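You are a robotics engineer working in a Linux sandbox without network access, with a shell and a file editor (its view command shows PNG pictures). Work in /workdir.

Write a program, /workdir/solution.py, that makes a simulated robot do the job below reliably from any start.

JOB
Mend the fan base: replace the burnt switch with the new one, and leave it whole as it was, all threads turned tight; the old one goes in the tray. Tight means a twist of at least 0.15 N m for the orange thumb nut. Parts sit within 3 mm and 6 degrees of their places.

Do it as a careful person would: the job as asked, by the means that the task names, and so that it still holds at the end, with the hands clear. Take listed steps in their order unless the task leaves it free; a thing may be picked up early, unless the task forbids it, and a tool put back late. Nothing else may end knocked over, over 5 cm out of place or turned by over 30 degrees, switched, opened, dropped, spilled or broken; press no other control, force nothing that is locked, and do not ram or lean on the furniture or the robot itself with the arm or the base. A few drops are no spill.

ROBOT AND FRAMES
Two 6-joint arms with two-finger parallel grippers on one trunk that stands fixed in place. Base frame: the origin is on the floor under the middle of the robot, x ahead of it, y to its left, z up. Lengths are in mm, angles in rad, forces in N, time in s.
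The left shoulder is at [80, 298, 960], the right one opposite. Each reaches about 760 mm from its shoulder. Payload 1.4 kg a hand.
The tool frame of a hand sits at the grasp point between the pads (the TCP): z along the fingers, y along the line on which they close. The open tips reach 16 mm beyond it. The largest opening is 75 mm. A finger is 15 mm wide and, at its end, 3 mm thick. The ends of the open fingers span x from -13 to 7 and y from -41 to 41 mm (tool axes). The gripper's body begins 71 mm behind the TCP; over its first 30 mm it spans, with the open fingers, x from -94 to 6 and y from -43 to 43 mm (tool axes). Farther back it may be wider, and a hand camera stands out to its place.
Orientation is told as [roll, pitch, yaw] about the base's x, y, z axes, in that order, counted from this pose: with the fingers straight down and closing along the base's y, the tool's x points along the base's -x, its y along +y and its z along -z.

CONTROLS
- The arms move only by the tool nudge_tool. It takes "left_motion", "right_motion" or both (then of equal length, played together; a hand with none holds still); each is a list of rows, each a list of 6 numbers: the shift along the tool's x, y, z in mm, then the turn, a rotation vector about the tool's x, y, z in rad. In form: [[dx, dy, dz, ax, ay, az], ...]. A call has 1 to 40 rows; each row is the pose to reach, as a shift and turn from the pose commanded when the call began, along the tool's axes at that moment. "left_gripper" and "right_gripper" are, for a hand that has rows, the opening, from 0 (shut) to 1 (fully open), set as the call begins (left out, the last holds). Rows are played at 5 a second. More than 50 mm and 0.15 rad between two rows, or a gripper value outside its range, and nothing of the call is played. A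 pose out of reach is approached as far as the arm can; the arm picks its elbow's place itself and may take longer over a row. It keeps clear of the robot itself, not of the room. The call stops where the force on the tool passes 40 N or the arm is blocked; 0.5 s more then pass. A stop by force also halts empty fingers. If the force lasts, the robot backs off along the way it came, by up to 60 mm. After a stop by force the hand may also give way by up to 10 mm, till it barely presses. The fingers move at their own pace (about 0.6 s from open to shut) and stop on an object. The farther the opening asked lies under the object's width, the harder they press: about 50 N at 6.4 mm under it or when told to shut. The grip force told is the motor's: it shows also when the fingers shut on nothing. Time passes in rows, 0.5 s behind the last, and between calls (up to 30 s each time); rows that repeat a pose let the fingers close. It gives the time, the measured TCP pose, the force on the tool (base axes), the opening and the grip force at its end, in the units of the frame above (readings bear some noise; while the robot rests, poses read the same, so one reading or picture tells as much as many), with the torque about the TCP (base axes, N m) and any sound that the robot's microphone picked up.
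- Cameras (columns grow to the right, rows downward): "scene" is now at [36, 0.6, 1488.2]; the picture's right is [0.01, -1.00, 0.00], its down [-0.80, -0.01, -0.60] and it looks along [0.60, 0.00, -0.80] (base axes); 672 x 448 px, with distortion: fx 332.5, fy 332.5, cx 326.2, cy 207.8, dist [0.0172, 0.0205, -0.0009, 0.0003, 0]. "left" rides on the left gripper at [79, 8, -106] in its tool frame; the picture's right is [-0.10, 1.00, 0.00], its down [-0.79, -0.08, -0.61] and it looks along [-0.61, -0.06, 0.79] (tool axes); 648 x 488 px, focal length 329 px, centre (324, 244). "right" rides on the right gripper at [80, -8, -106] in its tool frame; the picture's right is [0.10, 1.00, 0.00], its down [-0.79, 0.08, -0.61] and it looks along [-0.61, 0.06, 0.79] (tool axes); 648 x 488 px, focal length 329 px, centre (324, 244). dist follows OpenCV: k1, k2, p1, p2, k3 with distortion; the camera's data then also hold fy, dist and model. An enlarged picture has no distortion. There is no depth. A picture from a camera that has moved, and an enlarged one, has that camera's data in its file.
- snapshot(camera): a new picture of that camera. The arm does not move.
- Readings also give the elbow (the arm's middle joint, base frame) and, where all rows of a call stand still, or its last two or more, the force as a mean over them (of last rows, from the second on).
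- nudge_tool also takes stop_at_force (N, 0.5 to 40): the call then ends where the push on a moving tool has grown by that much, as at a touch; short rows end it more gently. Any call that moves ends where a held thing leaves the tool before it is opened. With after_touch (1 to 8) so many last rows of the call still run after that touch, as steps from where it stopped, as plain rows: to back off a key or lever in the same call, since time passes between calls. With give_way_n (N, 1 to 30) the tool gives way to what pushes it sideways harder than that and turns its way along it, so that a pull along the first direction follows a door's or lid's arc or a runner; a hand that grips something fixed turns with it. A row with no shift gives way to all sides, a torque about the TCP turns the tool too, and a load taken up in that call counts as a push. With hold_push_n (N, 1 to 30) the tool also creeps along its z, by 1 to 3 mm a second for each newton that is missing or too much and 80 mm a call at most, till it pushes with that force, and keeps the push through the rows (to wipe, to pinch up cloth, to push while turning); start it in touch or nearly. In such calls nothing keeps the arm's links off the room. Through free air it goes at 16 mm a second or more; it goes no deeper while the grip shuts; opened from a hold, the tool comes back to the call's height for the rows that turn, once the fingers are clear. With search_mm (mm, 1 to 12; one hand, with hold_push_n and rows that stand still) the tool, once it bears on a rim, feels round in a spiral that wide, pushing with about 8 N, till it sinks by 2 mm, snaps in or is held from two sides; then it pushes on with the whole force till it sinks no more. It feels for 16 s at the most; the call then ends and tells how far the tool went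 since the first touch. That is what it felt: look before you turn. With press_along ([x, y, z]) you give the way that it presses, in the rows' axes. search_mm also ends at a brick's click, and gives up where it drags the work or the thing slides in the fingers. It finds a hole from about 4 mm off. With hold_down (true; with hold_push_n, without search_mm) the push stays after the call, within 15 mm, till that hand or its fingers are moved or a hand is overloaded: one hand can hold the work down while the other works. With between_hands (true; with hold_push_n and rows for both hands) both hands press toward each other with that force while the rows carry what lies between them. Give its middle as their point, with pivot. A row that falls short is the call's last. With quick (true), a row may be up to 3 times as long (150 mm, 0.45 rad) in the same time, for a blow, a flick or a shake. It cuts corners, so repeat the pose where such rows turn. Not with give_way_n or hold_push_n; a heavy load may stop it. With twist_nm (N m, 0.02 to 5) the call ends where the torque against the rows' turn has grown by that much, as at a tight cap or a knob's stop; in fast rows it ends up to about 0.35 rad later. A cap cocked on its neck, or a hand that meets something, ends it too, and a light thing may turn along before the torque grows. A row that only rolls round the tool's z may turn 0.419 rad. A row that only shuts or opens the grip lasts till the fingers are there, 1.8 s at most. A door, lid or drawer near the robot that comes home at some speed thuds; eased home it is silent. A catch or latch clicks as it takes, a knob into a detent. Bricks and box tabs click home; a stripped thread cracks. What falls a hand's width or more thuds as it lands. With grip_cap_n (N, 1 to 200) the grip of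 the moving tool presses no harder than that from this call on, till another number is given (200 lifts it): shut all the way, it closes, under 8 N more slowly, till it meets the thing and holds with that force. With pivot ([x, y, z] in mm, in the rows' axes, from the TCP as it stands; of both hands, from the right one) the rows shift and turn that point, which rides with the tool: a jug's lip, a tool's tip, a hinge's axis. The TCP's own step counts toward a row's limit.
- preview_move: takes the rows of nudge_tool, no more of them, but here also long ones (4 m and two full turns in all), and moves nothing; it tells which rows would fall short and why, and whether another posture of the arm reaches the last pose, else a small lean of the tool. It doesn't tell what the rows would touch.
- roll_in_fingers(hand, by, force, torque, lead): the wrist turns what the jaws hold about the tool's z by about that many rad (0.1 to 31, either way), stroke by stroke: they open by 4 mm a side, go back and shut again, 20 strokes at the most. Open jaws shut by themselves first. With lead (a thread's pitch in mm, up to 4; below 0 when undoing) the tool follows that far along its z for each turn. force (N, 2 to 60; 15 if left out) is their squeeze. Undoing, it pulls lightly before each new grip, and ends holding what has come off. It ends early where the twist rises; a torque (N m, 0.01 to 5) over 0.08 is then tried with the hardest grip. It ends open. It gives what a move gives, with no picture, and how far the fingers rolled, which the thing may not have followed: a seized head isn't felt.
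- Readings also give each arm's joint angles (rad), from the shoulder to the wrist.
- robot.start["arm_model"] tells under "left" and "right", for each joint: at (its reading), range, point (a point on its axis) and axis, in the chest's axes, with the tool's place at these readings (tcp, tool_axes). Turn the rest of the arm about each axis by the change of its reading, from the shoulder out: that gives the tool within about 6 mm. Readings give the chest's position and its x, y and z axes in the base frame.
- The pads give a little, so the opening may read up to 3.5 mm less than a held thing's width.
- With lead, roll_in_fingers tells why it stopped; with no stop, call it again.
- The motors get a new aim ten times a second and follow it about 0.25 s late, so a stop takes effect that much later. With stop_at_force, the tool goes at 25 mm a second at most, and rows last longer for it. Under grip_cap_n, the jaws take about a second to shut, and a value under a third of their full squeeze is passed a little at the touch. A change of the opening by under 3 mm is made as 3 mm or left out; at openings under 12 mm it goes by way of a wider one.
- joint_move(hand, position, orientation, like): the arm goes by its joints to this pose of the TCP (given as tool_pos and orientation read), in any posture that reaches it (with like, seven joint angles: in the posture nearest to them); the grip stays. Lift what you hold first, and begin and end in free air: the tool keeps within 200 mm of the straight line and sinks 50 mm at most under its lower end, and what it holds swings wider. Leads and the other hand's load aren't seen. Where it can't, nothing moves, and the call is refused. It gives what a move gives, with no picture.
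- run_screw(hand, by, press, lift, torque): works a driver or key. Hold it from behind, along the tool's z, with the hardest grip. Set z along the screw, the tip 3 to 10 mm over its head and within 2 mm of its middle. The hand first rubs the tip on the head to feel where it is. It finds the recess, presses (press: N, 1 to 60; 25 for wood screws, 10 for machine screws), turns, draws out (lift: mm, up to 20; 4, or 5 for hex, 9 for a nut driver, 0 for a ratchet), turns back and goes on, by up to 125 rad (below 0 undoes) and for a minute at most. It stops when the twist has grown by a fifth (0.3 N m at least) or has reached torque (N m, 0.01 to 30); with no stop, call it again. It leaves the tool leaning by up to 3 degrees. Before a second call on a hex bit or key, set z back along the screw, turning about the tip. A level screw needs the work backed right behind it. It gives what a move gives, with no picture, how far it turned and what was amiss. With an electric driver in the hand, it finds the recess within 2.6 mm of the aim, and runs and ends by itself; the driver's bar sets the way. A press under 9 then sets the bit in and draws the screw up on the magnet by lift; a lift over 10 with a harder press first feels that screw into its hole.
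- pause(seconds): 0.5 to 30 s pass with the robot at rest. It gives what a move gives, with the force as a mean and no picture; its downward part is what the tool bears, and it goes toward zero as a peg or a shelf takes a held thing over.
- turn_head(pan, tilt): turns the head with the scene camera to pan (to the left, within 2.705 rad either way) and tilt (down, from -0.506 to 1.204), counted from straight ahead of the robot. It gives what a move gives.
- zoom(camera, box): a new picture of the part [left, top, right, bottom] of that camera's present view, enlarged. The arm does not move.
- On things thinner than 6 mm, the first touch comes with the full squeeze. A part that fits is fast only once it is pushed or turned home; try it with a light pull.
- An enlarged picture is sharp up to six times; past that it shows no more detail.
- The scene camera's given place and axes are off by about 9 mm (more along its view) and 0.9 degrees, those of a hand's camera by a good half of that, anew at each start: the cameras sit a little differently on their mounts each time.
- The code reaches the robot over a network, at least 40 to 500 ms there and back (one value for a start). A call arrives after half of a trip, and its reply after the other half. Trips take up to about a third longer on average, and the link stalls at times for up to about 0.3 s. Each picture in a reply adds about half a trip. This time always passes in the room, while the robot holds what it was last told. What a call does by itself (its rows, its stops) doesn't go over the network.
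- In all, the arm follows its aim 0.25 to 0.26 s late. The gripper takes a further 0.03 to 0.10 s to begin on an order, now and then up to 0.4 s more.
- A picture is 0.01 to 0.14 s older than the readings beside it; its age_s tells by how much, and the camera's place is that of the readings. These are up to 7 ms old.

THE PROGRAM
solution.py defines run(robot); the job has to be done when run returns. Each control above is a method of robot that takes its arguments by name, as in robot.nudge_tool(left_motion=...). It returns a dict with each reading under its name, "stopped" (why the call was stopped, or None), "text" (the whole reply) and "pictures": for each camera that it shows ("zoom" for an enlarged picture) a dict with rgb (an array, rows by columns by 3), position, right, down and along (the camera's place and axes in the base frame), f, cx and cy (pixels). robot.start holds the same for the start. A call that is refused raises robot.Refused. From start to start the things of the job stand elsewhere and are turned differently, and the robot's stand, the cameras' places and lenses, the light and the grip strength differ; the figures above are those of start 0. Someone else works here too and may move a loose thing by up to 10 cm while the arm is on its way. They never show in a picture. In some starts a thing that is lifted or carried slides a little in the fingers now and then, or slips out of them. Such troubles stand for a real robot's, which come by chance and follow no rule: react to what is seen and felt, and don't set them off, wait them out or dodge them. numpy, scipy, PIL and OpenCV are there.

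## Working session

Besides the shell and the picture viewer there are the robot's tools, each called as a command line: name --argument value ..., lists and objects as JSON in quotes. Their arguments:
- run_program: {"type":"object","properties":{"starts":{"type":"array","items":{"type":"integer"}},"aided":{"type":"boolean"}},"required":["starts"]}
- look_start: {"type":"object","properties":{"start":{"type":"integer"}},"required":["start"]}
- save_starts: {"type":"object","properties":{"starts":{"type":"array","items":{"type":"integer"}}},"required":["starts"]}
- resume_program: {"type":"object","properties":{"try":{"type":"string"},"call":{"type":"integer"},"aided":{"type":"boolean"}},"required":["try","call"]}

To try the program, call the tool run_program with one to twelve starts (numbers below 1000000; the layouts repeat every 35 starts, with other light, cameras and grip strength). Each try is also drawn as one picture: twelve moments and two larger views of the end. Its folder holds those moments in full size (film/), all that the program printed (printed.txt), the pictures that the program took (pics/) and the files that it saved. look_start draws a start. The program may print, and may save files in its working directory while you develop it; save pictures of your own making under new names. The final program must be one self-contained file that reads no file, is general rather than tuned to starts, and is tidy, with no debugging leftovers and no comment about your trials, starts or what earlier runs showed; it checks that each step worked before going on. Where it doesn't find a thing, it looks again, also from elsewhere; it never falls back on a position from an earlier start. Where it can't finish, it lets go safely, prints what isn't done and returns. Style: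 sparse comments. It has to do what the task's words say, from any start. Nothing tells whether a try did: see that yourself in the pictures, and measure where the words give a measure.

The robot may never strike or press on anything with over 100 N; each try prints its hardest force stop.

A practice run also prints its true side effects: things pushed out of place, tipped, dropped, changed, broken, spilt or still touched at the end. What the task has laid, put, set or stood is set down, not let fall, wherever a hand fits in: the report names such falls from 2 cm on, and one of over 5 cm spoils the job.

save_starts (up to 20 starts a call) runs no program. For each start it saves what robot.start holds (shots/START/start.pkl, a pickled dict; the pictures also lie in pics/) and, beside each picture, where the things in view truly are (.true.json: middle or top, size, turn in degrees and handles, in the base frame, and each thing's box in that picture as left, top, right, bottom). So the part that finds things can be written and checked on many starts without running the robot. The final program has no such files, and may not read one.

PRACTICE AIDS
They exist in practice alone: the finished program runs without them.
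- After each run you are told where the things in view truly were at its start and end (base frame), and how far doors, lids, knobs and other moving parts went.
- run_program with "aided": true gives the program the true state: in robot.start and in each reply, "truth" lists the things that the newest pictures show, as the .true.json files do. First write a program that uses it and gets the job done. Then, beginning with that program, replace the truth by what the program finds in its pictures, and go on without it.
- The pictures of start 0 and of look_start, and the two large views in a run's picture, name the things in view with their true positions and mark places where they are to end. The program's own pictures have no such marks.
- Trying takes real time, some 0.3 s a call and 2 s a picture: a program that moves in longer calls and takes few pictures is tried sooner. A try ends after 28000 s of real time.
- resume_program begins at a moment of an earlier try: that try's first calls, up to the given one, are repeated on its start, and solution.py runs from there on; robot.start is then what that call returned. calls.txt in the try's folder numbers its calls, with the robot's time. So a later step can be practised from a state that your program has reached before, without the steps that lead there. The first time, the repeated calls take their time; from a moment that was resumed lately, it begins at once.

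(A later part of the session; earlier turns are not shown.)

```bash
cd /workdir; cat src/i_hands.py
```

```text
# ---------------------------------------------------------------- handling parts

def loose_at(thing, sigmas):
    """The covariance of a thing's pose, from sigmas along and about the room's axes through its middle."""
    return spread_about(inv(thing.pose) @ shift(*thing.middle), sigmas)


class Hands:
    """Finds, takes, carries and puts down parts, with one arm at a time."""

    def __init__(self, room):
        self.room = room

    def load(self, arm):
        return next((part for part in self.room.parts if part.arm is arm), None)

    def travel(self, arm, goal, opening=None):
        part, skin = self.load(arm), hand_skin(arm.hand, max(arm.width, opening or 0))
        if part:
            skin = np.r_[skin, apply(part.in_hand, part.skin)]
        path = route(arm, self.room.terrain(), goal, skin)
        arm.trim, arm.aim = np.zeros(6), goal
        arm.follow(path[:1] + path + path[-1:] + [goal], opening, rest=1, step=22, turn=0.14)

    def rest(self, arm):
        if not arm.resting:
            self.travel(arm, arm.pose_at(Q_REST))
            arm.resting = True

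    def use(self, arm):
        """Gets the other arm out of the way; an arm's first task is to see how it stands to the base."""
        room = self.room
        for other in room.arms:
            if other is not arm:
                self.rest(other)
        if arm.fixed_at is None:
            tool, _ = vantage(room, arm, apply(room.base.pose, [0, 0, 80]), 250, [room.base] + room.parts)
            if tool is not None:
                self.travel(arm, tool, 75)
                if not self.orient(arm):
                    raise Trouble(f'the {arm.hand} hand does not see the base')

    # ------------------------------------------------------------ looking

    def orient(self, arm, view=None):
        base = self.room.base
        return arm.sight(view or arm.picture(), base.shape, base.pose, self.room.blockers(base)) is not None

    def found(self, part, T, doubt):
        level = self.room.lying(part, T)
        part.pose, part.lost, part.doubt = T if level is None else level, False, doubt
        self.room.note_seat(part)

    def spot(self, view, part, close_up, doubt):
        """Looks for a part in a picture, and in enlarged parts of it."""
        room = self.room
        if not part.small and room.find_moved(view, part):
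            self.found(part, part.pose, doubt)
            return True
        for at in room.hints(view, part)[:3] if part.small or not view.hand else []:
            T = room.recognise(close_up([at], 1.8 * part.shape.radius), part, at)
            if T is not None:
                self.found(part, room.borne(part, T, view.cam[:3, 3]), doubt)
                return True
        return False

    def look_for(self, arm, part):
        view = arm.picture()
        self.orient(arm, view)
        return self.spot(view, part, arm.close_up, 4)

    def look_at(self, point, part):
        """Looks for a part round a point, with the hand that gets the better view."""
        views = [(arm, *vantage(self.room, arm, point, 190 if part.small else 280, [part])) for arm in self.room.arms]
        arm, tool, _ = min(views, key=lambda view: view[2])
        if tool is None:
            return False
        self.use(arm)
        self.travel(arm, tool, 75)
        return self.look_for(arm, part)

    def search(self, part):
        """Looks for a part with the hand that is out, then with the head, then in the places that the head cannot see."""
        room = self.room
        if any(self.look_for(arm, part) for arm in room.arms if not arm.resting):
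            return
        for arm in room.arms:
            self.rest(arm)
        view = room.face(room.base.middle if part.pose is None else part.middle)
        if self.spot(view, part, room.scene, 7):
            if part.small:
                self.look_at(part.middle, part)
        elif not any(self.look_at(point, part) for point in room.hints(view, part)[:4] + room.unseen(view, part)):
            raise Trouble(f'the {part.name} is not to be found')

    def locate(self, arm, part, within):
        """Sees just where a part lies that is expected within so many mm."""
        room = self.room
        self.orient(arm)
        view = arm.close_up(apply(part.pose, part.shape.corners), 8 + 2.5 * within)
        level, turn = room.lying(part, part.pose, 2 * DEG, 1) is not None, min(within / part.shape.radius, 0.12)
        loose = loose_at(part, [within, within] + ([0.3, .004, .004] if level else [within, turn, turn]) + [turn])
        others = room.obstacles(view, part)
        T = arm.sight(view, part.shape, part.pose, room.blockers(part), loose, lambda fit: part.matches(view, fit, others))
        if T is not None:
            T = view.cam @ part.right_way(view, inv(view.cam) @ T, others)
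            level = room.lying(part, T, 4 * DEG, 3)
            part.pose, part.doubt = T if level is None else level, 4
        elif not self.look_for(arm, part):
            part.lost = True
            raise Trouble(f'the {part.name} is not where it was')

    def locate_tray(self, arm):
        """Sees just where the tray stands, and gives how it has moved."""
        room, tray, before = self.room, self.room.tray, self.room.tray.pose
        view = arm.picture()
        T = arm.sight(view, tray.shape, tray.pose, room.blockers(tray), loose_at(tray, [5, 5, 1, .004, .004, .04]))
        if T is not None:
            tray.pose = raised(levelled(T), room.table - T[2, 3])
            return tray.pose @ inv(before)
        if not room.find_moved(view, tray):
            self.rest(arm)
            room.find_tray(room.face(tray.middle))
        raise Trouble('the tray is not where it was')

    def measure(self, part):
        """Sees how a part sits in the fingers."""
        arm = part.arm
        view = arm.close_up(apply(arm.pose @ part.in_hand, part.shape.corners), 10)
        pads, others = inv(part.in_hand) @ shift(z=8), self.room.obstacles(view, part)
        for wide in (1, 3):
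            spread = spread_about(pads, np.array([1.5 * wide, 0.4, 1.5 * wide, .012, .06 * wide, .012]))
            fit = track(view, part.shape, inv(arm.mount) @ part.in_hand, spread, others)
            trace('measure', part, view, fit)  # DEV
            if part.matches(view, fit, others):
                part.in_hand = arm.mount @ part.right_way(view, fit.T, others)
                return True
        return False

    def observe(self, part):
        """Sees how a held part stands to the base."""
        arm, room = part.arm, self.room
        oriented = self.orient(arm)
        self.measure(part)
        return oriented

    def observe_from_above(self, part, height_doubt=1.5):
        """The same with the head's camera, for a part that hides the base from the hand's."""
        room, T = self.room, part.arm.pose @ part.in_hand
        if not room.frame.inside(room.frame.pixel(T[:3, 3]), 90):
            room.face(room.base.middle)
        view = room.scene(np.r_[apply(T, part.shape.corners), apply(room.base.pose, room.base.shape.corners)], 10)
        spread = spread_about(inv(T) @ shift(*T[:3, 3]), [2.5, 2.5, height_doubt, .008, .008, .02])
        back = inv(view.cam)
        fit = track(view, part.shape, back @ T, spread, placed(room.robot_solids(), back))
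        trace('above', part, view, fit)  # DEV
        if fit.count > 30 and fit.share > 0.35:
            part.in_hand = inv(part.arm.pose) @ view.cam @ fit.T

    # ------------------------------------------------------------ taking and letting go

    def headroom(self, part, tool):
        """How far the tool has to rise for its tips to be over the part."""
        return apply(part.pose, part.shape.corners)[:, 2].max() - apply(tool, [1, 0, 16])[2] + 4

    def check_grip(self, arm, part, width):
        if not -4.5 < arm.width - width < 1.3:
            raise Trouble(f'the fingers missed the {part.name}')

    def between_pads(self, arm, part, T):
        """A part's pose in the tool frame, once the pads have shut on it at T."""
        held = inv(arm.pose) @ T
        axis = np.eye(3)[np.abs(held[1, :3]).argmax()] if part.twins < 3 else unit(held[1, :3] * [1, 1, 0] + [0, 0, round(held[1, 2])])
        centre = part.grip_centre(axis)
        R = swing(held[:3, :3] @ axis * np.sign(held[1, :3] @ axis), Y_AXIS) @ held[:3, :3]
        return pose(R, apply(held, centre) * [1, 0, 1] - R @ centre)

    def hold(self, arm, part, in_hand, width):
        part.arm, part.in_hand, part.width, part.seated, part.lost = arm, in_hand, width, False, False

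    def take(self, part, arm, grip, width, opening):
        """Picks a part up; False if it lies so far from where it was thought that the grip has to be chosen anew."""
        self.use(arm)
        planned = part.pose
        over = self.headroom(part, planned @ grip)
        self.travel(arm, raised(planned @ grip, over + 22), opening)
        for height, within in ((over, part.doubt), (0, 2)):
            if not part.seated:
                self.locate(arm, part, within)
            elif not self.orient(arm):
                raise Trouble('the base is not to be seen')
            moved, turned_by = gap(planned, part.pose)
            if moved > 7 or turned_by > 7 * DEG:
                return False
            arm.aim = part.pose @ grip
            arm.settle(raised(arm.aim, height), 1.2 if height else 0.7, 9 if height else over)
        arm.shut(part.squeeze)
        self.check_grip(arm, part, width)
        held = self.between_pads(arm, part, part.pose)
        if not arm.pull(32):
            raise Trouble(f'the {part.name} does not come loose')
        self.hold(arm, part, held, width)
        arm.follow([raised(arm.aim, part.lift)], rest=1, step=8)
        self.measure(part)
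        return True

    def let_go(self, part):
        arm = part.arm
        arm.relax()
        part.pose = arm.pose @ part.in_hand
        arm.open(part.opening(part.width))
        part.arm = None
        arm.follow([raised(arm.pose, self.headroom(part, arm.pose) + 12)], rest=1, step=8)

    def put_down(self, part, target, in_tray=False):
        arm, room = part.arm, self.room
        self.travel(arm, raised(target, 45 if in_tray else 25) @ inv(part.in_hand))
        self.observe(part)
        if in_tray:
            target = self.locate_tray(arm) @ target
        arm.aim = target @ inv(part.in_hand)
        if not np.isfinite(ease(arm, room.terrain(), raised(arm.aim, 6)[None], part.opening(part.width), 20)[0]):
            raise Trouble(f'the {part.name} has slid in the fingers')
        arm.settle(raised(arm.aim, 8), 2)
        arm.sink(raised(arm.aim, 8), 30, 4)
        if arm.force[2] < 4 or (arm.pose @ part.in_hand)[2, 3] > target[2, 3] + 9:
            raise Trouble(f'the {part.name} did not meet the table where expected')
        self.let_go(part)
        level = room.lying(part, part.pose, 25 * DEG)
        part.pose = part.pose if level is None or in_tray else level
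        self.locate(arm, part, 3)

    def recover(self):
        """Gets the hand that is out into free air, and notes if it has lost what it held."""
        for arm in self.room.arms:
            part = self.load(arm)
            if arm.resting:
                continue
            if arm.aim is not None:
                arm.shunned.append(arm.aim)
            try:
                if part:
                    arm.shut(part.squeeze)
                if part and abs(arm.width - part.width) > 5:
                    part.pose, part.arm, part.lost = arm.pose @ part.in_hand, None, True
                if not self.load(arm):
                    arm.open(min(75, max(arm.width + 10, 30)))
                if arm.pose[2, 3] < self.room.table + 170 and arm.pull(32):
                    arm.follow([raised(arm.pose, 20)], rest=1, step=8)
            except Trouble as trouble:
                print(trouble)
```

```bash
cd /workdir; cat src/f_arm.py src/e_parts.py
```

```text
# ---------------------------------------------------------------- one arm

STIFFNESS = 2.4
MOST_TRIM = np.array([12, 12, 12, .06, .06, .06])


def convincing(fit):
    return fit.count > 24 and fit.share > (0.4 if fit.count > 40 else 0.75)


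class Arm:
    """Moves an arm by true poses. Its readings are off by joint angles and a shift, which pictures keep track of."""

    def __init__(self, robot, hand):
        self.robot, self.hand = robot, hand
        self.mount = TOLD_MOUNT[hand]
        self.error = np.zeros(9)
        self.doubt = np.diag(np.square([.02, .02, .02, .04, .04, .04, 8, 8, 11]))
        self.fixed_at = None
        self.trim = np.zeros(6)
        self.heard = ''
        self.resting = False
        self.frame, self.aim, self.shunned = None, None, []
        self.take(robot.start)
        self.cmd = self.reading

    def take(self, reply):
        h = self.hand
        self.reply = reply
        self.reading = pose(Rotation.from_euler('xyz', reply[h + '_orientation']).as_matrix() @ FINGERS_DOWN, reply[h + '_tool_pos'])
        self.width = reply[h + '_width']
        self.force = np.array(reply.get(h + '_mean force', reply[h + '_wrist_force']), float)
        self.torque = np.array(reply[h + '_ft_torque'], float)
        self.heard += reply.get('heard') or ''

    def true_of(self, reading):
        return shift(*self.error[6:]) @ forward(self.hand, solve_arm(self.hand, reading) + self.error[:6])

    def joints_for(self, T, least_bend=0.):
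        return solve_arm(self.hand, shift(*-self.error[6:]) @ T, least_bend) - self.error[:6]

    def pose_at(self, q):
        return shift(*self.error[6:]) @ forward(self.hand, q + self.error[:6])

    def reading_for(self, T):
        return forward(self.hand, self.joints_for(T))

    @property
    def pose(self):
        return self.true_of(self.reading)

    def spare(self, T):
        """The least travel that any joint has left at a pose; negative out of reach."""
        q = self.joints_for(T)
        return np.minimum(q - Q_LOW, Q_HIGH - q).min(-1)

    def rows(self, commands):
        return {self.hand + '_motion': [untwist(inv(self.cmd) @ P).tolist() for P in commands]}

    def resync(self):
        """After a stop, the commanded pose is not quite the one that is read: makes it so."""
        h, reply, self.cmd = self.hand, self.reply, self.reading
        try:
            self.take(self.robot.joint_move(hand=h, position=reply[h + '_tool_pos'], orientation=reply[h + '_orientation'],
                                            like=reply[h + '_joint angles']))
        except self.robot.Refused as refusal:
            trace('refused', refusal)  # DEV
            pass

    def send(self, commands, grip=None, **options):
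        """Plays the commands; gives True if a twist stop that was asked for ended them."""
        if grip is not None:
            options[self.hand + '_gripper'] = float(np.clip(grip / 75, 0, 1))
        self.resting = False
        for i in range(0, len(commands), 40):
            part = [eased(self.hand, P) for P in commands[i:i + 40]]
            reply = self.robot.nudge_tool(**self.rows(part), **options)
            self.take(reply)
            short = any(key.startswith(self.hand) and 'out of reach' in key for key in reply)
            self.cmd = part[-1]
            trace('send', self, len(part), grip, options)  # DEV
            if reply['stopped'] or short:
                self.resync()
                if 'twist_nm' in options and any(word in (reply['stopped'] or '') for word in ('twist', 'torque')):
                    return True
                self.trim = np.zeros(6)
                raise Trouble(f"the {self.hand} arm: {reply['stopped'] or 'out of reach'}")
        return False

    def follow(self, poses, grip=None, wait=0, rest=0, step=25., turn=0.12, **options):
        """Goes through true poses on straight lines, after wait rows and before rest rows of standing still."""
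        commands, last = [self.cmd] * wait, self.cmd
        for T in poses:
            R = self.reading_for(T)
            commands += between(last, pose(rot(self.trim[3:]) @ R[:3, :3], R[:3, 3] + self.trim[:3]), step, turn)
            last = commands[-1]
        return self.send(commands + [last] * rest, grip, **options)

    def shut(self, force):
        self.send([self.cmd] * 2, 0, grip_cap_n=force)

    def open(self, width):
        self.send([self.cmd] * 2, width)

    def miss(self, T):
        now = self.pose
        return np.r_[T[:3, 3] - now[:3, 3], rotvec(T[:3, :3] @ now[:3, :3].T)]

    def steer(self, T, gains):
        self.trim = np.clip(self.trim + np.multiply(gains, self.miss(T)), -MOST_TRIM, MOST_TRIM)

    def settle(self, T, near=0.7, top=9.):
        """Comes down to a pose in steps, so that the joints' friction acts one way, and steers by the readings."""
        for limit in (2 * near, np.inf):
            for k, height in enumerate([*np.linspace(top, 0, max(4, int(top / 6))), 0, 0]):
                self.follow([raised(T, height)], rest=int(k == 0))
                miss = self.miss(T)
                off, askew = np.abs(miss[:3]).max(), np.linalg.norm(miss[3:]) > DEG
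                if height == 0 and off < near and not askew:
                    return
                self.steer(raised(T, height), 0.7 * np.array([1, 1, k > 0 and (height > 0 or miss[2] < 0)] + [askew] * 3))
            if off < limit:
                return
            top = 9.

    def sink(self, T, depth, push, step=2.):
        """Goes down from T in steps until the upward force reaches push or something snaps; gives the pose then aimed at."""
        for down in np.arange(step, depth + step, step):
            height = self.pose[2, 3]
            self.follow([raised(T, -down)])
            if self.force[2] > push or 'snap' in self.heard:
                break
            if self.pose[2, 3] < height - step / 3:
                self.steer(T, [0.5, 0.5, 0, 0, 0, 0])
        return raised(T, -down)

    def feel_in(self):
        """Feels round under a light push until what is held drops over the peg that it bears on."""
        self.take(self.robot.nudge_tool(**self.rows([self.cmd] * 4), hold_push_n=6, search_mm=4, press_along=(-self.pose[2, :3]).tolist()))
        trace('felt', self.reply.get(f'the {self.hand} tool went since the first touch'), self.reply['stopped'])  # DEV
        self.resync()

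    def pull(self, force):
        """Draws upward with no more than that force; gives whether the hand came up."""
        command, height = self.cmd, self.pose[2, 3]
        for up in np.arange(5, 24 + force / 1.5, 3):
            self.send([raised(command, up)])
            if self.force[2] < -force:
                break
            if self.pose[2, 3] > height + 6 and self.force[2] > -8:
                return True
        self.send([command])
        return False

    def relax(self):
        """Gives way until hardly any force is left."""
        for _ in range(4):
            self.send([shift(*np.clip(self.force / STIFFNESS, -15, 15)) @ self.cmd])
            if np.linalg.norm(self.force) < 4.5:
                return

    def picture(self, box=None):
        if box is None:
            view = View(self.robot.snapshot(camera=self.hand)['pictures'][self.hand], self.frame)
        else:
            view = View(self.robot.zoom(camera=self.hand, box=box)['pictures']['zoom'], self.frame)
        self.reading = view.reading = view.told @ inv(TOLD_MOUNT[self.hand])
        view.cam = self.pose @ self.mount
        view.hand = placed(hand_solids(self.width), inv(self.mount))
        return view

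    def close_up(self, P, margin):
        """An enlarged picture of some points in the room."""
        frame = copy.copy(self.frame)
        frame.cam = self.pose @ self.mount
        return self.picture(frame.box(P, margin))

    def calibrate(self, view):
        self.frame = view
        for _ in range(3):
            mount, share = find_mount(view, self.hand, self.width)
            trace('mount', self, mount, share)  # DEV
            if share > 0.5:
                self.mount = mount
                return True
            view = self.picture()
        return False

    def sight(self, view, shape, place, blockers, loose=np.zeros((6, 6)), good=convincing):
        """Corrects the arm's error by a thing in the view, whose place is known but for the covariance loose.

        Gives where the thing then is, or None if it is not seen."""
        doubt = self.doubt.copy()
        if self.fixed_at is not None:
            d, a = gap(self.fixed_at, view.reading)
            doubt += np.diag(np.square([.003] * 6 + [0.7] * 3)) * (0.2 + min(d / 100 + a, 3.))
        tool = self.true_of(view.reading)
        q = solve_arm(self.hand, view.reading) + self.error[:6]
        J = -adjoint(inv(place) @ tool) @ np.c_[jacobian(self.hand, q), np.r_[tool[:3, :3].T, np.zeros((3, 3))]]
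        own, back = J @ doubt @ J.T, inv(tool @ self.mount)
        fit = track(view, shape, back @ place, own + loose, placed(blockers, back))
        trace('sight', self, view, fit, back @ place, shape)  # DEV
        if not good(fit):
            return None
        place = place @ twist(loose @ np.linalg.solve(own + loose, untwist(inv(back @ place) @ fit.T)))
        for _ in range(3):
            seen = self.true_of(view.reading) @ self.mount @ fit.T
            self.error += doubt @ J.T @ np.linalg.solve(own, untwist(inv(place) @ seen))
        noise = np.linalg.inv(fit.info + 1e-9 * np.eye(6)) + loose + 1e-3 * own
        self.doubt = np.linalg.inv(np.linalg.inv(doubt) + J.T @ np.linalg.solve(noise, J))
        self.fixed_at = view.reading
        view.cam = self.true_of(view.reading) @ self.mount
        return place


# ---------------------------------------------------------------- the things

STUDS = [(-56., 68.), (56., -68.)]
HALF_TURN = pose(rz(np.pi))
SOCKET = pose(rz(-np.pi / 2), (0, -4, 39))
X_AXIS, Y_AXIS = np.eye(3)[:2]
PITCH, THREAD = 1., 6.


def housing_shape():
    outer, inner = outline(90, 100, 80, 20), outline(86.8, 96.8, 80, 18.4)
    solids = walls(outer, inner, 62) + [block(90, 100, 12, 24, cut=20), block(105, 135, 0, 12), block(23, 54, 24, 30.7),
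                                        block(9, 12.5, 30, 39, (0, -4)), post(4.8, 30, 50, (0, 19))]
    marks = Edges().loop(outer, 1, 'pale').loop(inner, -1, 'pale').loop(outline(105, 135, 12), 1, 'orange', 8)
    marks.loop(outline(23, 54, 30.7), -1, 'pale', 6).loop(outline(9.05, 12.55, 39, at=(0, -4)), 1, step=2)
    for x in (1, -1):
        solids.append(block(22, 16, 12, 66, (0, 116 * x)))
        for y in (1, -1):
            solids += [post(5.8, 24, 76, (56 * x, 68 * y)), post(5.4, 24, 66 if x == y else 60, (33 * x, 46 * y))]
            marks.ring(np.array([56 * x, 68 * y, 76]), 6, 1, 'pale', 12)
    return Shape([(s, None) for s in solids] + [(prism(2.95, 76, 88.7, at, 0.6, 12), 'orange') for at in STUDS], 2, marks)


def switch_shape(body, top, button):
    """The origin is under the middle of the body, x along the button, with the plug below."""
    along = pose(ry(np.pi / 2), (0, 0, 8))
    plug = Solid(np.r_[outline(8.2, 4.1, 0.5), outline(8.2, 4.1, -5.7), outline(7.1, 3, -7.1)])
    return Shape([(block(11, 8, 0, 16), body), (block(10.15, 8.2, 12.2, 16.3, (1.15, 0)), top), (plug, 'dark'),
                  (prism(4.55, 15.3, 23.2, bevel=0.8).at(along), button), (prism(2.1, 10, 16, n=8).at(along), top)], 1.5)


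def cover_shape():
    marks = Edges()
    for x, y in STUDS:
        marks.ring(np.array([x, y, 0]), 4.5, 0, n=12)
    rim = Edges().loop(outline(85.5, 95.5, 0, 17.7), 1, 'dark', 6)
    return Shape([(block(85.5, 95.5, -4, 0, cut=17.7), 'dark'), (block(18.5, 56, -1, 41), 'dark')], 4, marks, rim)


def battery_shape():
    """The battery with its carrier, in which it sits so tight that they move as one."""
    pieces = [(block(12, 48.5, 0, 52), 'dark'), (block(8.1, 40, 51, 52.2), 'orange'),
              (block(42, 58, -3, 0), 'dark'), (block(15.3, 52, -1, 11), 'dark')]
    marks = Edges().ring(np.array([33, 46, 0]), 3.8, 0, n=12).ring(np.array([-33, -46, 0]), 3.8, 0, n=12)
    rim = Edges().loop(outline(42, 58, 0), 1, 'dark', 5).loop(outline(8.1, 40, 52.2), 1, 'orange')
    return Shape(pieces, 3.5, marks, rim)


def tray_shape():
    rim = outline(60.3, 45.5, 28, 7)
    solids = walls(rim, outline(55, 40, 28, 6), 28) + [block(56, 41, 0, 4, cut=6)]
    return Shape([(s, None) for s in solids], 4, Edges().loop(rim, 1, 'red'))


def leaflet_shape():
    a, b, c, d = [-96, 210, 2], [-96, -210, 2], [55, -210, 265], [55, 210, 265]
    marks = Edges().line(a, b, UP, n=24).line(b, c, Y_AXIS, n=16).line(c, d, -UP, n=24).line(d, a, -Y_AXIS, n=16)
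    return Shape([(Solid([a, b, c, d, [97, 210, 0], [97, -210, 0]]), None)], 4, marks)


class Thing:
    """Something in the room; pose is where it was last seen or put."""

    def __init__(self, name, shape, at=None):
        self.name, self.shape, self.pose = name, shape, at

    @property
    def solids(self):
        return [] if self.pose is None else placed(self.shape.solids, self.pose)

    @property
    def middle(self):
        return apply(self.pose, self.shape.middle)


class Part(Thing):
    """A thing that is carried.

    downs: the directions that may point down when it lies. holds: for each way of gripping it, the point between
    the pads, the line on which they close, the width there and how far ahead of the TCP that point lies.
    twins: how many turns about its z look alike. lift: how far it goes straight up from its seat.
    mouths: the heights over its seat at which it has to fit over or into something. push: the force that seats it."""

    def __init__(self, name, shape, colour, downs, holds, squeeze, lift, mouths, push, twins=1, step=10 * DEG):
        super().__init__(name, shape)
        self.colour, self.twins, self.step = colour, twins, step
        self.squeeze, self.lift, self.mouths, self.push = squeeze, lift, mouths, push
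        self.holds, self.small = holds, shape.radius < 30
        self.skin = np.concatenate([s.skin(6 if self.small else 16) for s in shape.solids])
        self.home = self.arm = self.in_hand = self.width = None
        self.reserved = []
        self.seated, self.lost, self.doubt, self.turns = True, False, 4., 0.
        self.rests, self.slack = zip(*[self.resting(unit(down)) for down in downs])
        self.attitudes = [self.all_round(rest[:3, :3]) for rest in self.rests]
        self.ring = round(2 * np.pi / step)
        grips, widths = [], []
        for point, axis, width, ahead in holds:
            for y in (axis, -axis):
                for angle in np.arange(self.ring) * step:
                    z = rot(y * angle) @ (X_AXIS if y[2] else -UP)
                    R = np.c_[np.cross(y, z), y, z]
                    grips.append(pose(R, point - R @ [1, 0, ahead]))
                    widths.append(width)
        self.grips, self.widths = np.array(grips), np.array(widths)
        self.usable = np.array([clearance(apply(G, hand_skin('left', self.opening(w))), shape.solids, 5) > 1
                                for G, w in zip(grips, widths)])

    def all_round(self, R):
        alike = self.twins if abs(R[2, 2]) > 0.99 else 1
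        return [rz(yaw) @ R for yaw in np.arange(0, 2 * np.pi / alike - 1e-3, (15 if self.small else 10) * DEG)]

    def opening(self, width):
        return min(75., width + (14 if self.small else 22))

    def resting(self, down):
        """Its pose when it lies on the face nearest to down, and how far off that it may be let go."""
        hull = Solid(self.shape.corners)
        normal = hull.planes[(hull.planes[:, :3] @ down).argmax(), :3]
        R = swing(normal, -UP)
        centre = max(self.shape.solids, key=lambda s: np.ptp(s.corners, axis=0).prod()).middle
        P = (self.shape.corners - centre) @ R.T
        height = -P[:, 2].min()
        foot = ConvexHull(P[P[:, 2] < 0.4 - height, :2])
        return pose(R, height * UP - R @ centre), 0.55 * np.arctan2(-foot.equations[:, 2].max(), height)

    def slack_at(self, T):
        return self.slack[np.argmax([rest[2, :3] @ T[2, :3] for rest in self.rests])]

    def grip_centre(self, axis):
        return np.array(max(self.holds, key=lambda hold: abs(hold[1] @ axis))[0], float)

    def matches(self, view, fit, blockers):
        """Whether a fit shows this part."""
        if fit.count < 20 or fit.share < 0.3:
            return False
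        like = likeness(view, self.shape, fit.T, blockers)
        trace('matches', self, fit, like)  # DEV
        if self.colour == 'dark':
            return like + fit.share > 0.6 or (fit.share > 0.55 and fit.count > 60)
        return like + fit.share > 0.75 or (fit.share > 0.6 and fit.count > 30)

    def right_way(self, view, T, blockers):
        return T

    def nearest_twin(self, T, like):
        return min((T @ pose(rz(2 * np.pi * k / self.twins)) for k in range(self.twins)), key=lambda W: gap(W, like)[1])


def make_switch(name, shape, colour):
    holds = [((0, 0, 9.5), Y_AXIS, 16, 12.5), ((6.1, 0, 8), X_AXIS, 34, 12.5), ((0, 0, 4.6), UP, 23.3, 12.5)]
    return Part(name, shape, colour, [-UP, Y_AXIS, -Y_AXIS, UP, -X_AXIS], holds, 40, 45, [7.1], 33, step=5 * DEG)


class Nut(Part):
    def __init__(self, name):
        holds = [((0, 0, 7.5), rz(a) @ X_AXIS, 25.5, 13.5) for a in (0, 60 * DEG, 120 * DEG)] + [((0, 0, 7.5), UP, 15, 8.)]
        shape, side = Shape([(prism(12.55, 0.5, 13.8, n=24), 'orange')], 2, rough=0.3), rz(97.5 * DEG) @ X_AXIS
        super().__init__(name, shape, 'orange', [-UP, UP, side], holds, 40, 30, [8.7], 4, 12, 5 * DEG)
        self.attitudes = [self.all_round(rx(angle * DEG)) for angle in (0, 90, 20, 45, 65)]

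    def right_way(self, view, T, blockers):
        """Its pose in the camera's frame, turned over if need be: the ends look alike but for the hole in the underside."""
        facing = unit(inv(T)[:3, 3] - self.shape.middle)[2]
        x, y = np.meshgrid(span(8, 0.5), span(8, 0.5))
        face, r = apply(T, np.dstack([x, y, 0 * x + (13.8 if facing > 0 else 0.5)])), np.hypot(x, y)
        light = 8 - view.sample('dark', view.project(face))
        hole = np.percentile(light[r < 3], 25) / np.percentile(light[(r > 5.5) & (r < 8)], 25)
        trace('hole', self, facing, hole)  # DEV
        if abs(facing) < 0.25 or not view.shows(face[r < 4], blockers).all() or (hole < 0.72) == (facing < 0):
            return T
        return T @ shift(*self.shape.middle) @ pose(rx(np.pi)) @ shift(*-self.shape.middle)


def make_cover():
    return Part('cover', cover_shape(), 'dark', [-UP], [((0, 0, 25), X_AXIS, 37, 0.)], 40, 58, [39.2, 12.7], 8, 2)


def make_battery():
    return Part('battery', battery_shape(), 'dark', [-UP], [((0, 0, 32), X_AXIS, 24, 2.)], 40, 40, [6], 8, 2)
```

```bash
cd /workdir; cat src/g_room.py
```

```text
# ---------------------------------------------------------------- what is where

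CELL = 2.
MAP_X, MAP_Y = np.arange(60, 860, CELL), np.arange(-820, 820, CELL)


def cells(P):
    """The map's cells under some points."""
    i, j = np.round((P[..., 0] - MAP_X[0]) / CELL).astype(int), np.round((P[..., 1] - MAP_Y[0]) / CELL).astype(int)
    return np.clip(i, 0, len(MAP_X) - 1), np.clip(j, 0, len(MAP_Y) - 1)


def footprint(solids):
    mask = np.zeros((len(MAP_X), len(MAP_Y)), np.uint8)
    for s in solids:
        cv2.fillConvexPoly(mask, cv2.convexHull(np.column_stack(cells(s.corners)[::-1]).astype(np.int32)), 1)
    return mask > 0


def blobs(mask, least=4):
    """The middles and areas of a mask's patches, the largest first."""
    _, _, stats, middles = cv2.connectedComponentsWithStats(mask.astype(np.uint8))
    return sorted([(m, s[4]) for m, s in zip(middles[1:], stats[1:]) if s[4] >= least], key=lambda b: -b[1])


def patches(mask, least, thinnest=4):
    """The separate parts of a mask on the map that have at least that area."""
    labels, _ = ndimage.label(ndimage.binary_opening(mask, iterations=thinnest) if thinnest else mask)
    return [labels == k for k in np.flatnonzero(np.bincount(labels.ravel()) * CELL ** 2 >= least) if k]


def slab(P, height):
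    """An upright solid over level points."""
    corners = cv2.approxPolyDP(cv2.convexHull(P[:, :2].astype(np.float32)), 2, True)[:, 0]
    return Solid([(x, y, P[0, 2] + z) for x, y in corners for z in (0, height)])


class Terrain:
    """The height of the table and of what stands on it."""

    def __init__(self, table, solids):
        self.widened = {}
        self.heights = np.full((len(MAP_X), len(MAP_Y)), table, np.float32)
        for s in solids:
            i, j = np.nonzero(footprint([s]))
            roof = s.planes[s.planes[:, 2] > 0.1]
            z = (-(np.c_[MAP_X[i], MAP_Y[j]] @ roof[:, :2].T + roof[:, 3]) / roof[:, 2]).min(1)
            self.heights[i, j] = np.maximum(self.heights[i, j], np.minimum(z, s.corners[:, 2].max()))

    def above(self, P, margin):
        """How high points are over all that is within the margin sideways."""
        if margin not in self.widened:
            disc = cv2.getStructuringElement(cv2.MORPH_ELLIPSE, (2 * round(margin / CELL) + 1,) * 2)
            self.widened[margin] = cv2.dilate(self.heights, disc)
        return P[..., 2] - self.widened[margin][cells(P)]

    def gaps(self, poses, skin, margin):
        """The same for the lowest point of a skin, at each of many poses."""
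        chunks = np.array_split(poses, 1 + len(poses) * len(skin) // 500000)
        return np.concatenate([self.above(skin @ T[:, :3, :3].transpose(0, 2, 1) + T[:, None, :3, 3], margin).min(1) for T in chunks])


class Room:
    """Keeps track of the things, by the head's camera and the hands'."""

    def __init__(self, robot):
        self.robot = robot
        self.arms = [Arm(robot, hand) for hand in SIDE]
        self.head = np.eye(4)
        self.frame = None
        self.table = shoulder('left')[2]
        self.bare = self.top = np.zeros((len(MAP_X), len(MAP_Y)), bool)
        self.base, self.tray = Thing('fan base', housing_shape()), Thing('tray', tray_shape())
        self.leaflet = Thing('leaflet', leaflet_shape())
        self.clutter = []
        self.nuts = [Nut('near thumb nut'), Nut('far thumb nut')]
        self.cover, self.battery = make_cover(), make_battery()
        self.burnt = make_switch('burnt switch', switch_shape('dark', 'dark', 'dark'), 'dark')
        self.new = make_switch('new switch', switch_shape('blue', 'grey', 'red'), 'blue')
        self.new.seated, self.new.lost = False, True

    @property
    def parts(self):
        return self.nuts + [self.cover, self.battery, self.burnt, self.new]

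    def standing(self, but=()):
        """The things whose places are known and that no hand holds."""
        loose = [p for p in self.parts if p.arm is None and not p.lost]
        return [t for t in [self.base, self.tray, self.leaflet] + self.clutter + loose if t not in but]

    def solids(self, but=()):
        return [s for thing in self.standing(but) for s in thing.solids]

    def trunk(self):
        """The robot's fixed parts, which the room's frame misses by as much as it misses the arms."""
        errors = [arm.error[6:] for arm in self.arms if arm.fixed_at is not None]
        return placed(TRUNK, shift(*0.7 * np.mean(errors or [np.zeros(3)], 0)))

    def terrain(self, but=()):
        return Terrain(self.table, self.solids(but) + self.trunk())

    def blockers(self, thing=None):
        """What may hide a thing."""
        held = [s for p in self.parts if p.arm and p is not thing for s in placed(p.shape.solids, p.arm.pose @ p.in_hand)]
        return self.solids([thing]) + held

    def robot_solids(self):
        return TRUNK[:1] + TRUNK[2:] + [s for arm in self.arms for s in arm_solids(arm.hand, arm.pose)]

    def support(self, eye, ray, height, solids):
        """The first point on a ray that is no higher than height over the table or anything on it."""
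        reach = min([s.entry(eye, ray[None], height)[0] for s in solids] + [(self.table + height - eye[2]) / min(ray[2], -1e-3)])
        return eye + reach * ray

    # ------------------------------------------------------------ the head's camera

    def scene(self, around=None, margin=20):
        if around is None:
            view = self.frame = View(self.robot.snapshot(camera='scene')['pictures']['scene'])
        else:
            view = View(self.robot.zoom(camera='scene', box=self.frame.box(around, margin))['pictures']['zoom'], self.frame)
        view.cam = view.told @ self.head
        return view

    def face(self, point):
        eye = self.frame.cam[:3, 3]
        down = np.arctan2(eye[2] - point[2], np.hypot(*point[:2]) - np.hypot(*eye[:2]))
        self.robot.turn_head(pan=float(np.arctan2(point[1], point[0])), tilt=float(np.clip(down - 0.1, 0.5, 1.1)))
        return self.scene()

    def set_base(self, T):
        self.base.pose, self.table = T, T[2, 3]
        for nut, (x, y) in zip(self.nuts, STUDS):
            nut.home = T @ shift(x, y, 80)
        self.cover.home = T @ shift(z=80)
        self.battery.home = T @ shift(z=63)
        self.burnt.home = self.new.home = T @ SOCKET
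        for part in self.parts:
            if part.seated:
                part.pose = part.home

    def base_in(self, view, sigmas):
        """The base's fit in a picture of the head's camera, which may be off by the sigmas."""
        T, back = inv(view.cam) @ self.base.pose, inv(view.cam)
        spread = spread_about(inv(T), sigmas) + np.diag(np.square([2, 2, 2, 1e-3, 1e-3, sigmas[3]]))
        return track(view, self.base.shape, T, spread, placed(self.blockers(self.base) + self.robot_solids(), back))

    def spot_base(self, view):
        """Looks for the base by its two thumb nuts."""
        best = (60, None)
        orange = [uv for uv, _ in blobs(view.tint('orange') > 0, 12)[:6]]
        across = np.subtract(STUDS[1], STUDS[0])
        for first, second in itertools.permutations(orange, 2):
            eye = view.cam[:3, 3]
            a, b = view.on_plane([first, second], eye[2] - 1) - eye
            depth = np.linalg.norm(across) / np.linalg.norm(b - a)
            yaw = np.arctan2(*(b - a)[1::-1]) - np.arctan2(across[1], across[0])
            T = pose(rz(yaw), eye + depth * (a + b) / 2 - 88 * UP)
            if 400 < depth < 900 and T[:2, 0] @ T[:2, 3] > 0:
                self.set_base(T)
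                fit = self.base_in(view, [3, 3, 12, .012, .012, .012])
                if fit.share > 0.45 and fit.count > best[0]:
                    best = (fit.count, levelled(view.cam @ fit.T))
        if best[1] is not None:
            self.set_base(best[1])
        return best[1] is not None

    def find_base(self):
        for pan in (None, 0., 0.6, -0.6, 1.2, -1.2):
            if pan is not None:
                self.robot.turn_head(pan=pan, tilt=0.9)
            if not self.spot_base(self.scene()) or not self.spot_base(self.face(self.base.pose[:3, 3])):
                continue
            view = self.scene(apply(self.base.pose, self.base.shape.corners))
            fit = self.base_in(view, [4, 4, 8, .012, .012, .012])
            if fit.share > 0.45:
                view.cam = pose(swing((view.cam @ fit.T)[:3, 2], UP) @ view.cam[:3, :3], view.cam[:3, 3])
                self.head = inv(view.told) @ view.cam
                self.set_base(levelled(view.cam @ fit.T))
                return
        raise Trouble('the fan base is not to be seen')

    def obstacles(self, view, thing):
        """What may hide a thing from a view, in its camera's frame."""
        return placed(self.blockers(thing) + (self.trunk()[:1] if view.hand else self.robot_solids()), inv(view.cam))

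    def search_table(self, view, thing, tries, blur):
        """Finds a thing that stands upright near one of the poses, by its rim."""
        back, others = inv(view.cam), self.obstacles(view, thing)
        scores = score_poses(view, thing.shape.rim.thinned(60), back @ tries, blur)
        best, least = (0.5, None), 60 if view.hand else 20
        for _ in range(4):
            T = tries[scores.argmax()]
            fit = track(view, thing.shape, back @ T, np.diag(np.square([5, 5, 2.5, .01, .01, .04])), others)
            if fit.count > least and fit.share > best[0]:
                best = (fit.share, levelled(view.cam @ fit.T))
            scores[np.linalg.norm(tries[:, :2, 3] - T[:2, 3], axis=1) < 15] = 0
        trace('search', thing, *best, view)  # DEV
        if best[1] is not None:
            thing.pose = raised(best[1], tries[0, 2, 3] - best[1][2, 3])
        return best[1] is not None

    def find_moved(self, view, thing):
        """Finds a large thing on the table round the place where it was."""
        height = self.table - thing.shape.corners[:, 2].min()
        around = shift(*thing.pose[:2, 3], height) @ grid_moves(span(130, 5), span(130, 5), turns=np.arange(0, np.pi, 5 * DEG))
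        room_left = ndimage.distance_transform_edt(self.top & ~footprint(self.base.solids)) * CELL
        tries = around[room_left[cells(around[:, :3, 3])] > 30]
        return len(tries) > 0 and self.search_table(view, thing, tries, round(max(1.5, 2.5 * view.f / gap(view.cam, thing.pose)[0]), 1))

    def find_tray(self, view):
        for uv, _ in blobs(view.tint('red') > 0, 100)[:3]:
            at = view.on_plane(uv, self.table + 15) - 15 * UP
            tries = shift(*at) @ grid_moves(span(48, 4), span(48, 4), turns=np.arange(0, np.pi, 5 * DEG))
            if np.linalg.norm(at[:2]) < 900 and self.search_table(view, self.tray, tries, 1.5):
                return True
        return False

    def find_leaflet(self, view):
        tries = self.base.pose @ grid_moves(np.arange(180, 420, 7), span(240, 7), turns=span(0.45, 0.03))
        if not self.search_table(view, self.leaflet, tries, 1.5):
            self.leaflet.pose = None
            self.add_clutter(block(60, 350, 0, 265, (230, 0)).at(self.base.pose))

    def add_clutter(self, solid):
        self.clutter.append(Thing('obstacle', Shape([(solid, None)], 9), np.eye(4)))

    def map_table(self, view):
        """Marks where the bare table is seen, and takes other patches on it for low obstacles."""
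        P = np.dstack(np.meshgrid(MAP_X, MAP_Y, [self.table], indexing='ij')).reshape(len(MAP_X), -1, 3)
        uv = view.pixel(P).astype(np.float32)
        hidden = view.mask(self.solids([self.new]) + self.robot_solids(), 2).astype(np.uint8)
        seen = view.inside(uv) & (cv2.remap(hidden, uv, None, cv2.INTER_NEAREST) == 0)
        r, g, b = (cv2.remap(np.ascontiguousarray(c), uv, None, cv2.INTER_LINEAR) for c in view.channels)
        around = seen & (np.linalg.norm(P - self.base.pose[:3, 3], axis=2) < 260)
        warm, green, light = (x - np.median(x[around]) for x in (ratio(r, b), ratio(g, r), np.log(g + 5)))
        bare = seen & (np.abs(warm) < 0.07) & (np.abs(green) < 0.05) & (np.abs(light) < 0.65)
        bare = np.any([patch for patch in patches(bare, 800) if (around & patch).sum() > 200], 0)
        self.top = footprint([slab(P[bare], 1)])
        self.bare = ndimage.binary_fill_holes(bare)
        for hole in patches(self.bare & ~bare, 2200, 0):
            self.bare &= ~hole
        wood = seen & (warm > 0.14) & (light > -0.8) & (green < 0) & ndimage.binary_dilation(self.top, iterations=4)
        for patch in patches(wood, 400, 2):
            if patch.sum() * CELL ** 2 < 12000:
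                self.add_clutter(slab(view.on_plane(view.pixel(P[patch]), self.table + 5) - 5 * UP, 11.5))
        for patch in patches(seen & (green > 0.1) & ~self.top, 8000):
            self.add_clutter(slab(P[patch], 100))

    def survey(self):
        self.find_base()
        self.clutter = []
        view = self.scene()
        self.find_leaflet(view)
        if not self.find_tray(view):
            sides = (self.face(apply(self.base.pose, [0, y, 0])) for y in (-400, 400))
            if not any(self.find_tray(side) for side in sides):
                raise Trouble('the tray is not to be seen')
            view = self.face(self.base.middle)
        self.map_table(view)

    # ------------------------------------------------------------ loose parts

    def hints(self, view, part):
        """Points where a part may lie, by patches of its colour that nothing known accounts for."""
        others = self.solids([part])
        alike = [s for t in self.standing([part]) for s, c in zip(t.solids, t.shape.colours) if c == part.colour or t is self.leaflet]
        robot = self.robot_solids() if not view.hand else TRUNK[:1] + placed(view.hand, view.cam)
        mask = (view.tint(part.colour) > 0) & ~view.mask(alike + robot, 1 if part.colour != 'dark' else 3)
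        uv = np.dstack(np.meshgrid(np.arange(view.w), np.arange(view.h)))
        mask &= (self.top | footprint(others))[cells(view.on_plane(uv, self.table + 10))] | view.mask(self.base.solids)
        if part.colour == 'dark':
            mask = ndimage.binary_opening(mask, iterations=1 if part.small else 2)
        found = []
        for middle, area in blobs(mask)[:40]:
            at = self.support(view.cam[:3, 3], view.cam[:3, :3] @ view.rays(middle), 8 if part.small else 15, others)
            size = area * (apply(inv(view.cam), at)[2] / view.f / part.shape.radius) ** 2
            if 0.08 < size < 6:
                away = 0 if part.pose is None else np.linalg.norm((at - part.middle)[:2])
                found.append((abs(np.log(size / 1.3)) + away / 100, at))
        return [at for _, at in sorted(found, key=lambda pair: pair[0])]

    def unseen(self, view, part):
        """Points, apart from each other, where a part may lie hidden from the head's camera; the likeliest first."""
        P = np.dstack(np.meshgrid(MAP_X[::10], MAP_Y[::10], [0.], indexing='ij')).reshape(-1, 3)
        P[:, 2] = -self.terrain([part]).above(P, 0) + 10
        P = P[self.top[cells(P)] & (P[:, 2] < self.table + 50)]
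        back = inv(view.cam)
        P = P[~view.shows(apply(back, P), placed(self.solids([part]) + self.robot_solids(), back))]
        last = self.base.middle if part.pose is None else part.middle
        points = []
        for at in P[np.argsort(np.linalg.norm((P - last)[:, :2], axis=1))]:
            if len(points) < 12 and all(np.linalg.norm(at - other) > 90 for other in points):
                points.append(at)
        return points

    def recognise(self, view, part, at):
        """The pose of a part that lies about at a point, whichever way up; None if it is not there."""
        back, shape, others = inv(view.cam), part.shape, self.obstacles(view, part)
        sigmas = [1.5, 1.5, 5, .15, .15, .12] if part.small else [5, 5, 20, .12, .12, .08]
        found = []
        for _ in range(2):
            for attitudes in part.attitudes:
                tries = [back @ pose(R, at - R @ shape.middle) for R in attitudes]
                for T in likely_poses(view, shape, tries, others, 2 if part.small else 4):
                    middle = apply(T, shape.middle)
                    fit = track(view, shape, T, spread_about(inv(T) @ pose(swing(UP, unit(middle)), middle), sigmas), others)
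                    found.append((likeness(view, shape, fit.T, others), fit))
            like, fit = max(found, key=lambda pair: pair[0] + 0.9 * pair[1].share)
            at = apply(view.cam @ fit.T, shape.middle)
            if fit.share > 0.75 or like < 0.15:
                break
        sure = fit.count > (20 if part.small else 60) and fit.share > (0.5 if part in self.nuts or not part.small else 0.3)
        if not sure or like < (0.25 if part.colour == 'dark' else 0.45 if fit.share < 0.7 else 0.2):
            trace('recognise', part, view, 0, None, like, fit.share)  # DEV
            return None
        T = view.cam @ part.right_way(view, fit.T, others)
        trace('recognise', part, view, 0, T, like, fit.share)  # DEV
        return T if part.pose is None else part.nearest_twin(T, part.pose)

    def borne(self, part, T, eye):
        """A pose seen from a point, moved along the line of sight to the table or a nut's stud if that is near."""
        middle, level = apply(T, part.shape.middle), self.lying(part, T, slack=12)
        ray = unit(middle - eye)
        if level is not None:
            along = (apply(level, part.shape.middle) - middle)[2] / ray[2]
        else:
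            off = (part.home[:3, 3] - middle)[:2]
            along = off @ ray[:2] / (ray[:2] @ ray[:2] + 0.03) * (part in self.nuts and np.linalg.norm(off) < 9)
        return shift(*np.clip(along, -15, 15) * ray) @ T

    def note_seat(self, part):
        """Notes whether a part is in its seat, or a nut on its stud, by where it was seen."""
        if part in self.nuts:
            off = part.middle - apply(part.home, part.shape.middle)
            part.seated = np.linalg.norm(off[:2]) < 4 and -4 < off[2] < 10 and abs(part.pose[2, 2]) > np.cos(10 * DEG)
            part.turns = np.clip(off[2] / PITCH, 0, THREAD)
        else:
            off = untwist(inv(part.home) @ part.nearest_twin(part.pose, part.home))
            # The housing's rim makes a seated cover look larger, and so nearer.
            high = 5 if part is self.cover else 2.5
            part.seated = np.linalg.norm(off[:2]) < 2.5 and abs(off[2]) < high and np.linalg.norm(off[3:]) < 4 * DEG
        if part.seated:
            part.pose = part.home

    def out_of_the_way(self, part):
        taken = self.base.solids + [s for other in self.parts if other is not part for s in other.reserved]
        return not (footprint(part.solids) & footprint(taken)).any()

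    def in_tray(self, part):
        """Whether a part lies in the tray."""
        return part.arm is None and not part.lost and (np.abs(apply(inv(self.tray.pose), part.middle)) < (52, 38, 26)).all()

    def lying(self, part, T, within=10 * DEG, slack=9.):
        """The pose at rest on the table that is close to T, if there is one."""
        middle = apply(T, part.shape.middle)
        for rest in part.rests:
            own = -rest[2, :3]
            if part.twins > 2 and abs(own[2]) < 0.5:
                own = -unit(T[2, :3] * [1, 1, 1e-6])
            down, height = T[:3, :3] @ own, apply(rest, part.shape.middle)[2]
            if -down[2] > np.cos(within) and abs(middle[2] - self.table - height) < slack:
                R = swing(down, -UP) @ T[:3, :3]
                return pose(R, np.r_[middle[:2], self.table + height] - R @ part.shape.middle)
        return None
```

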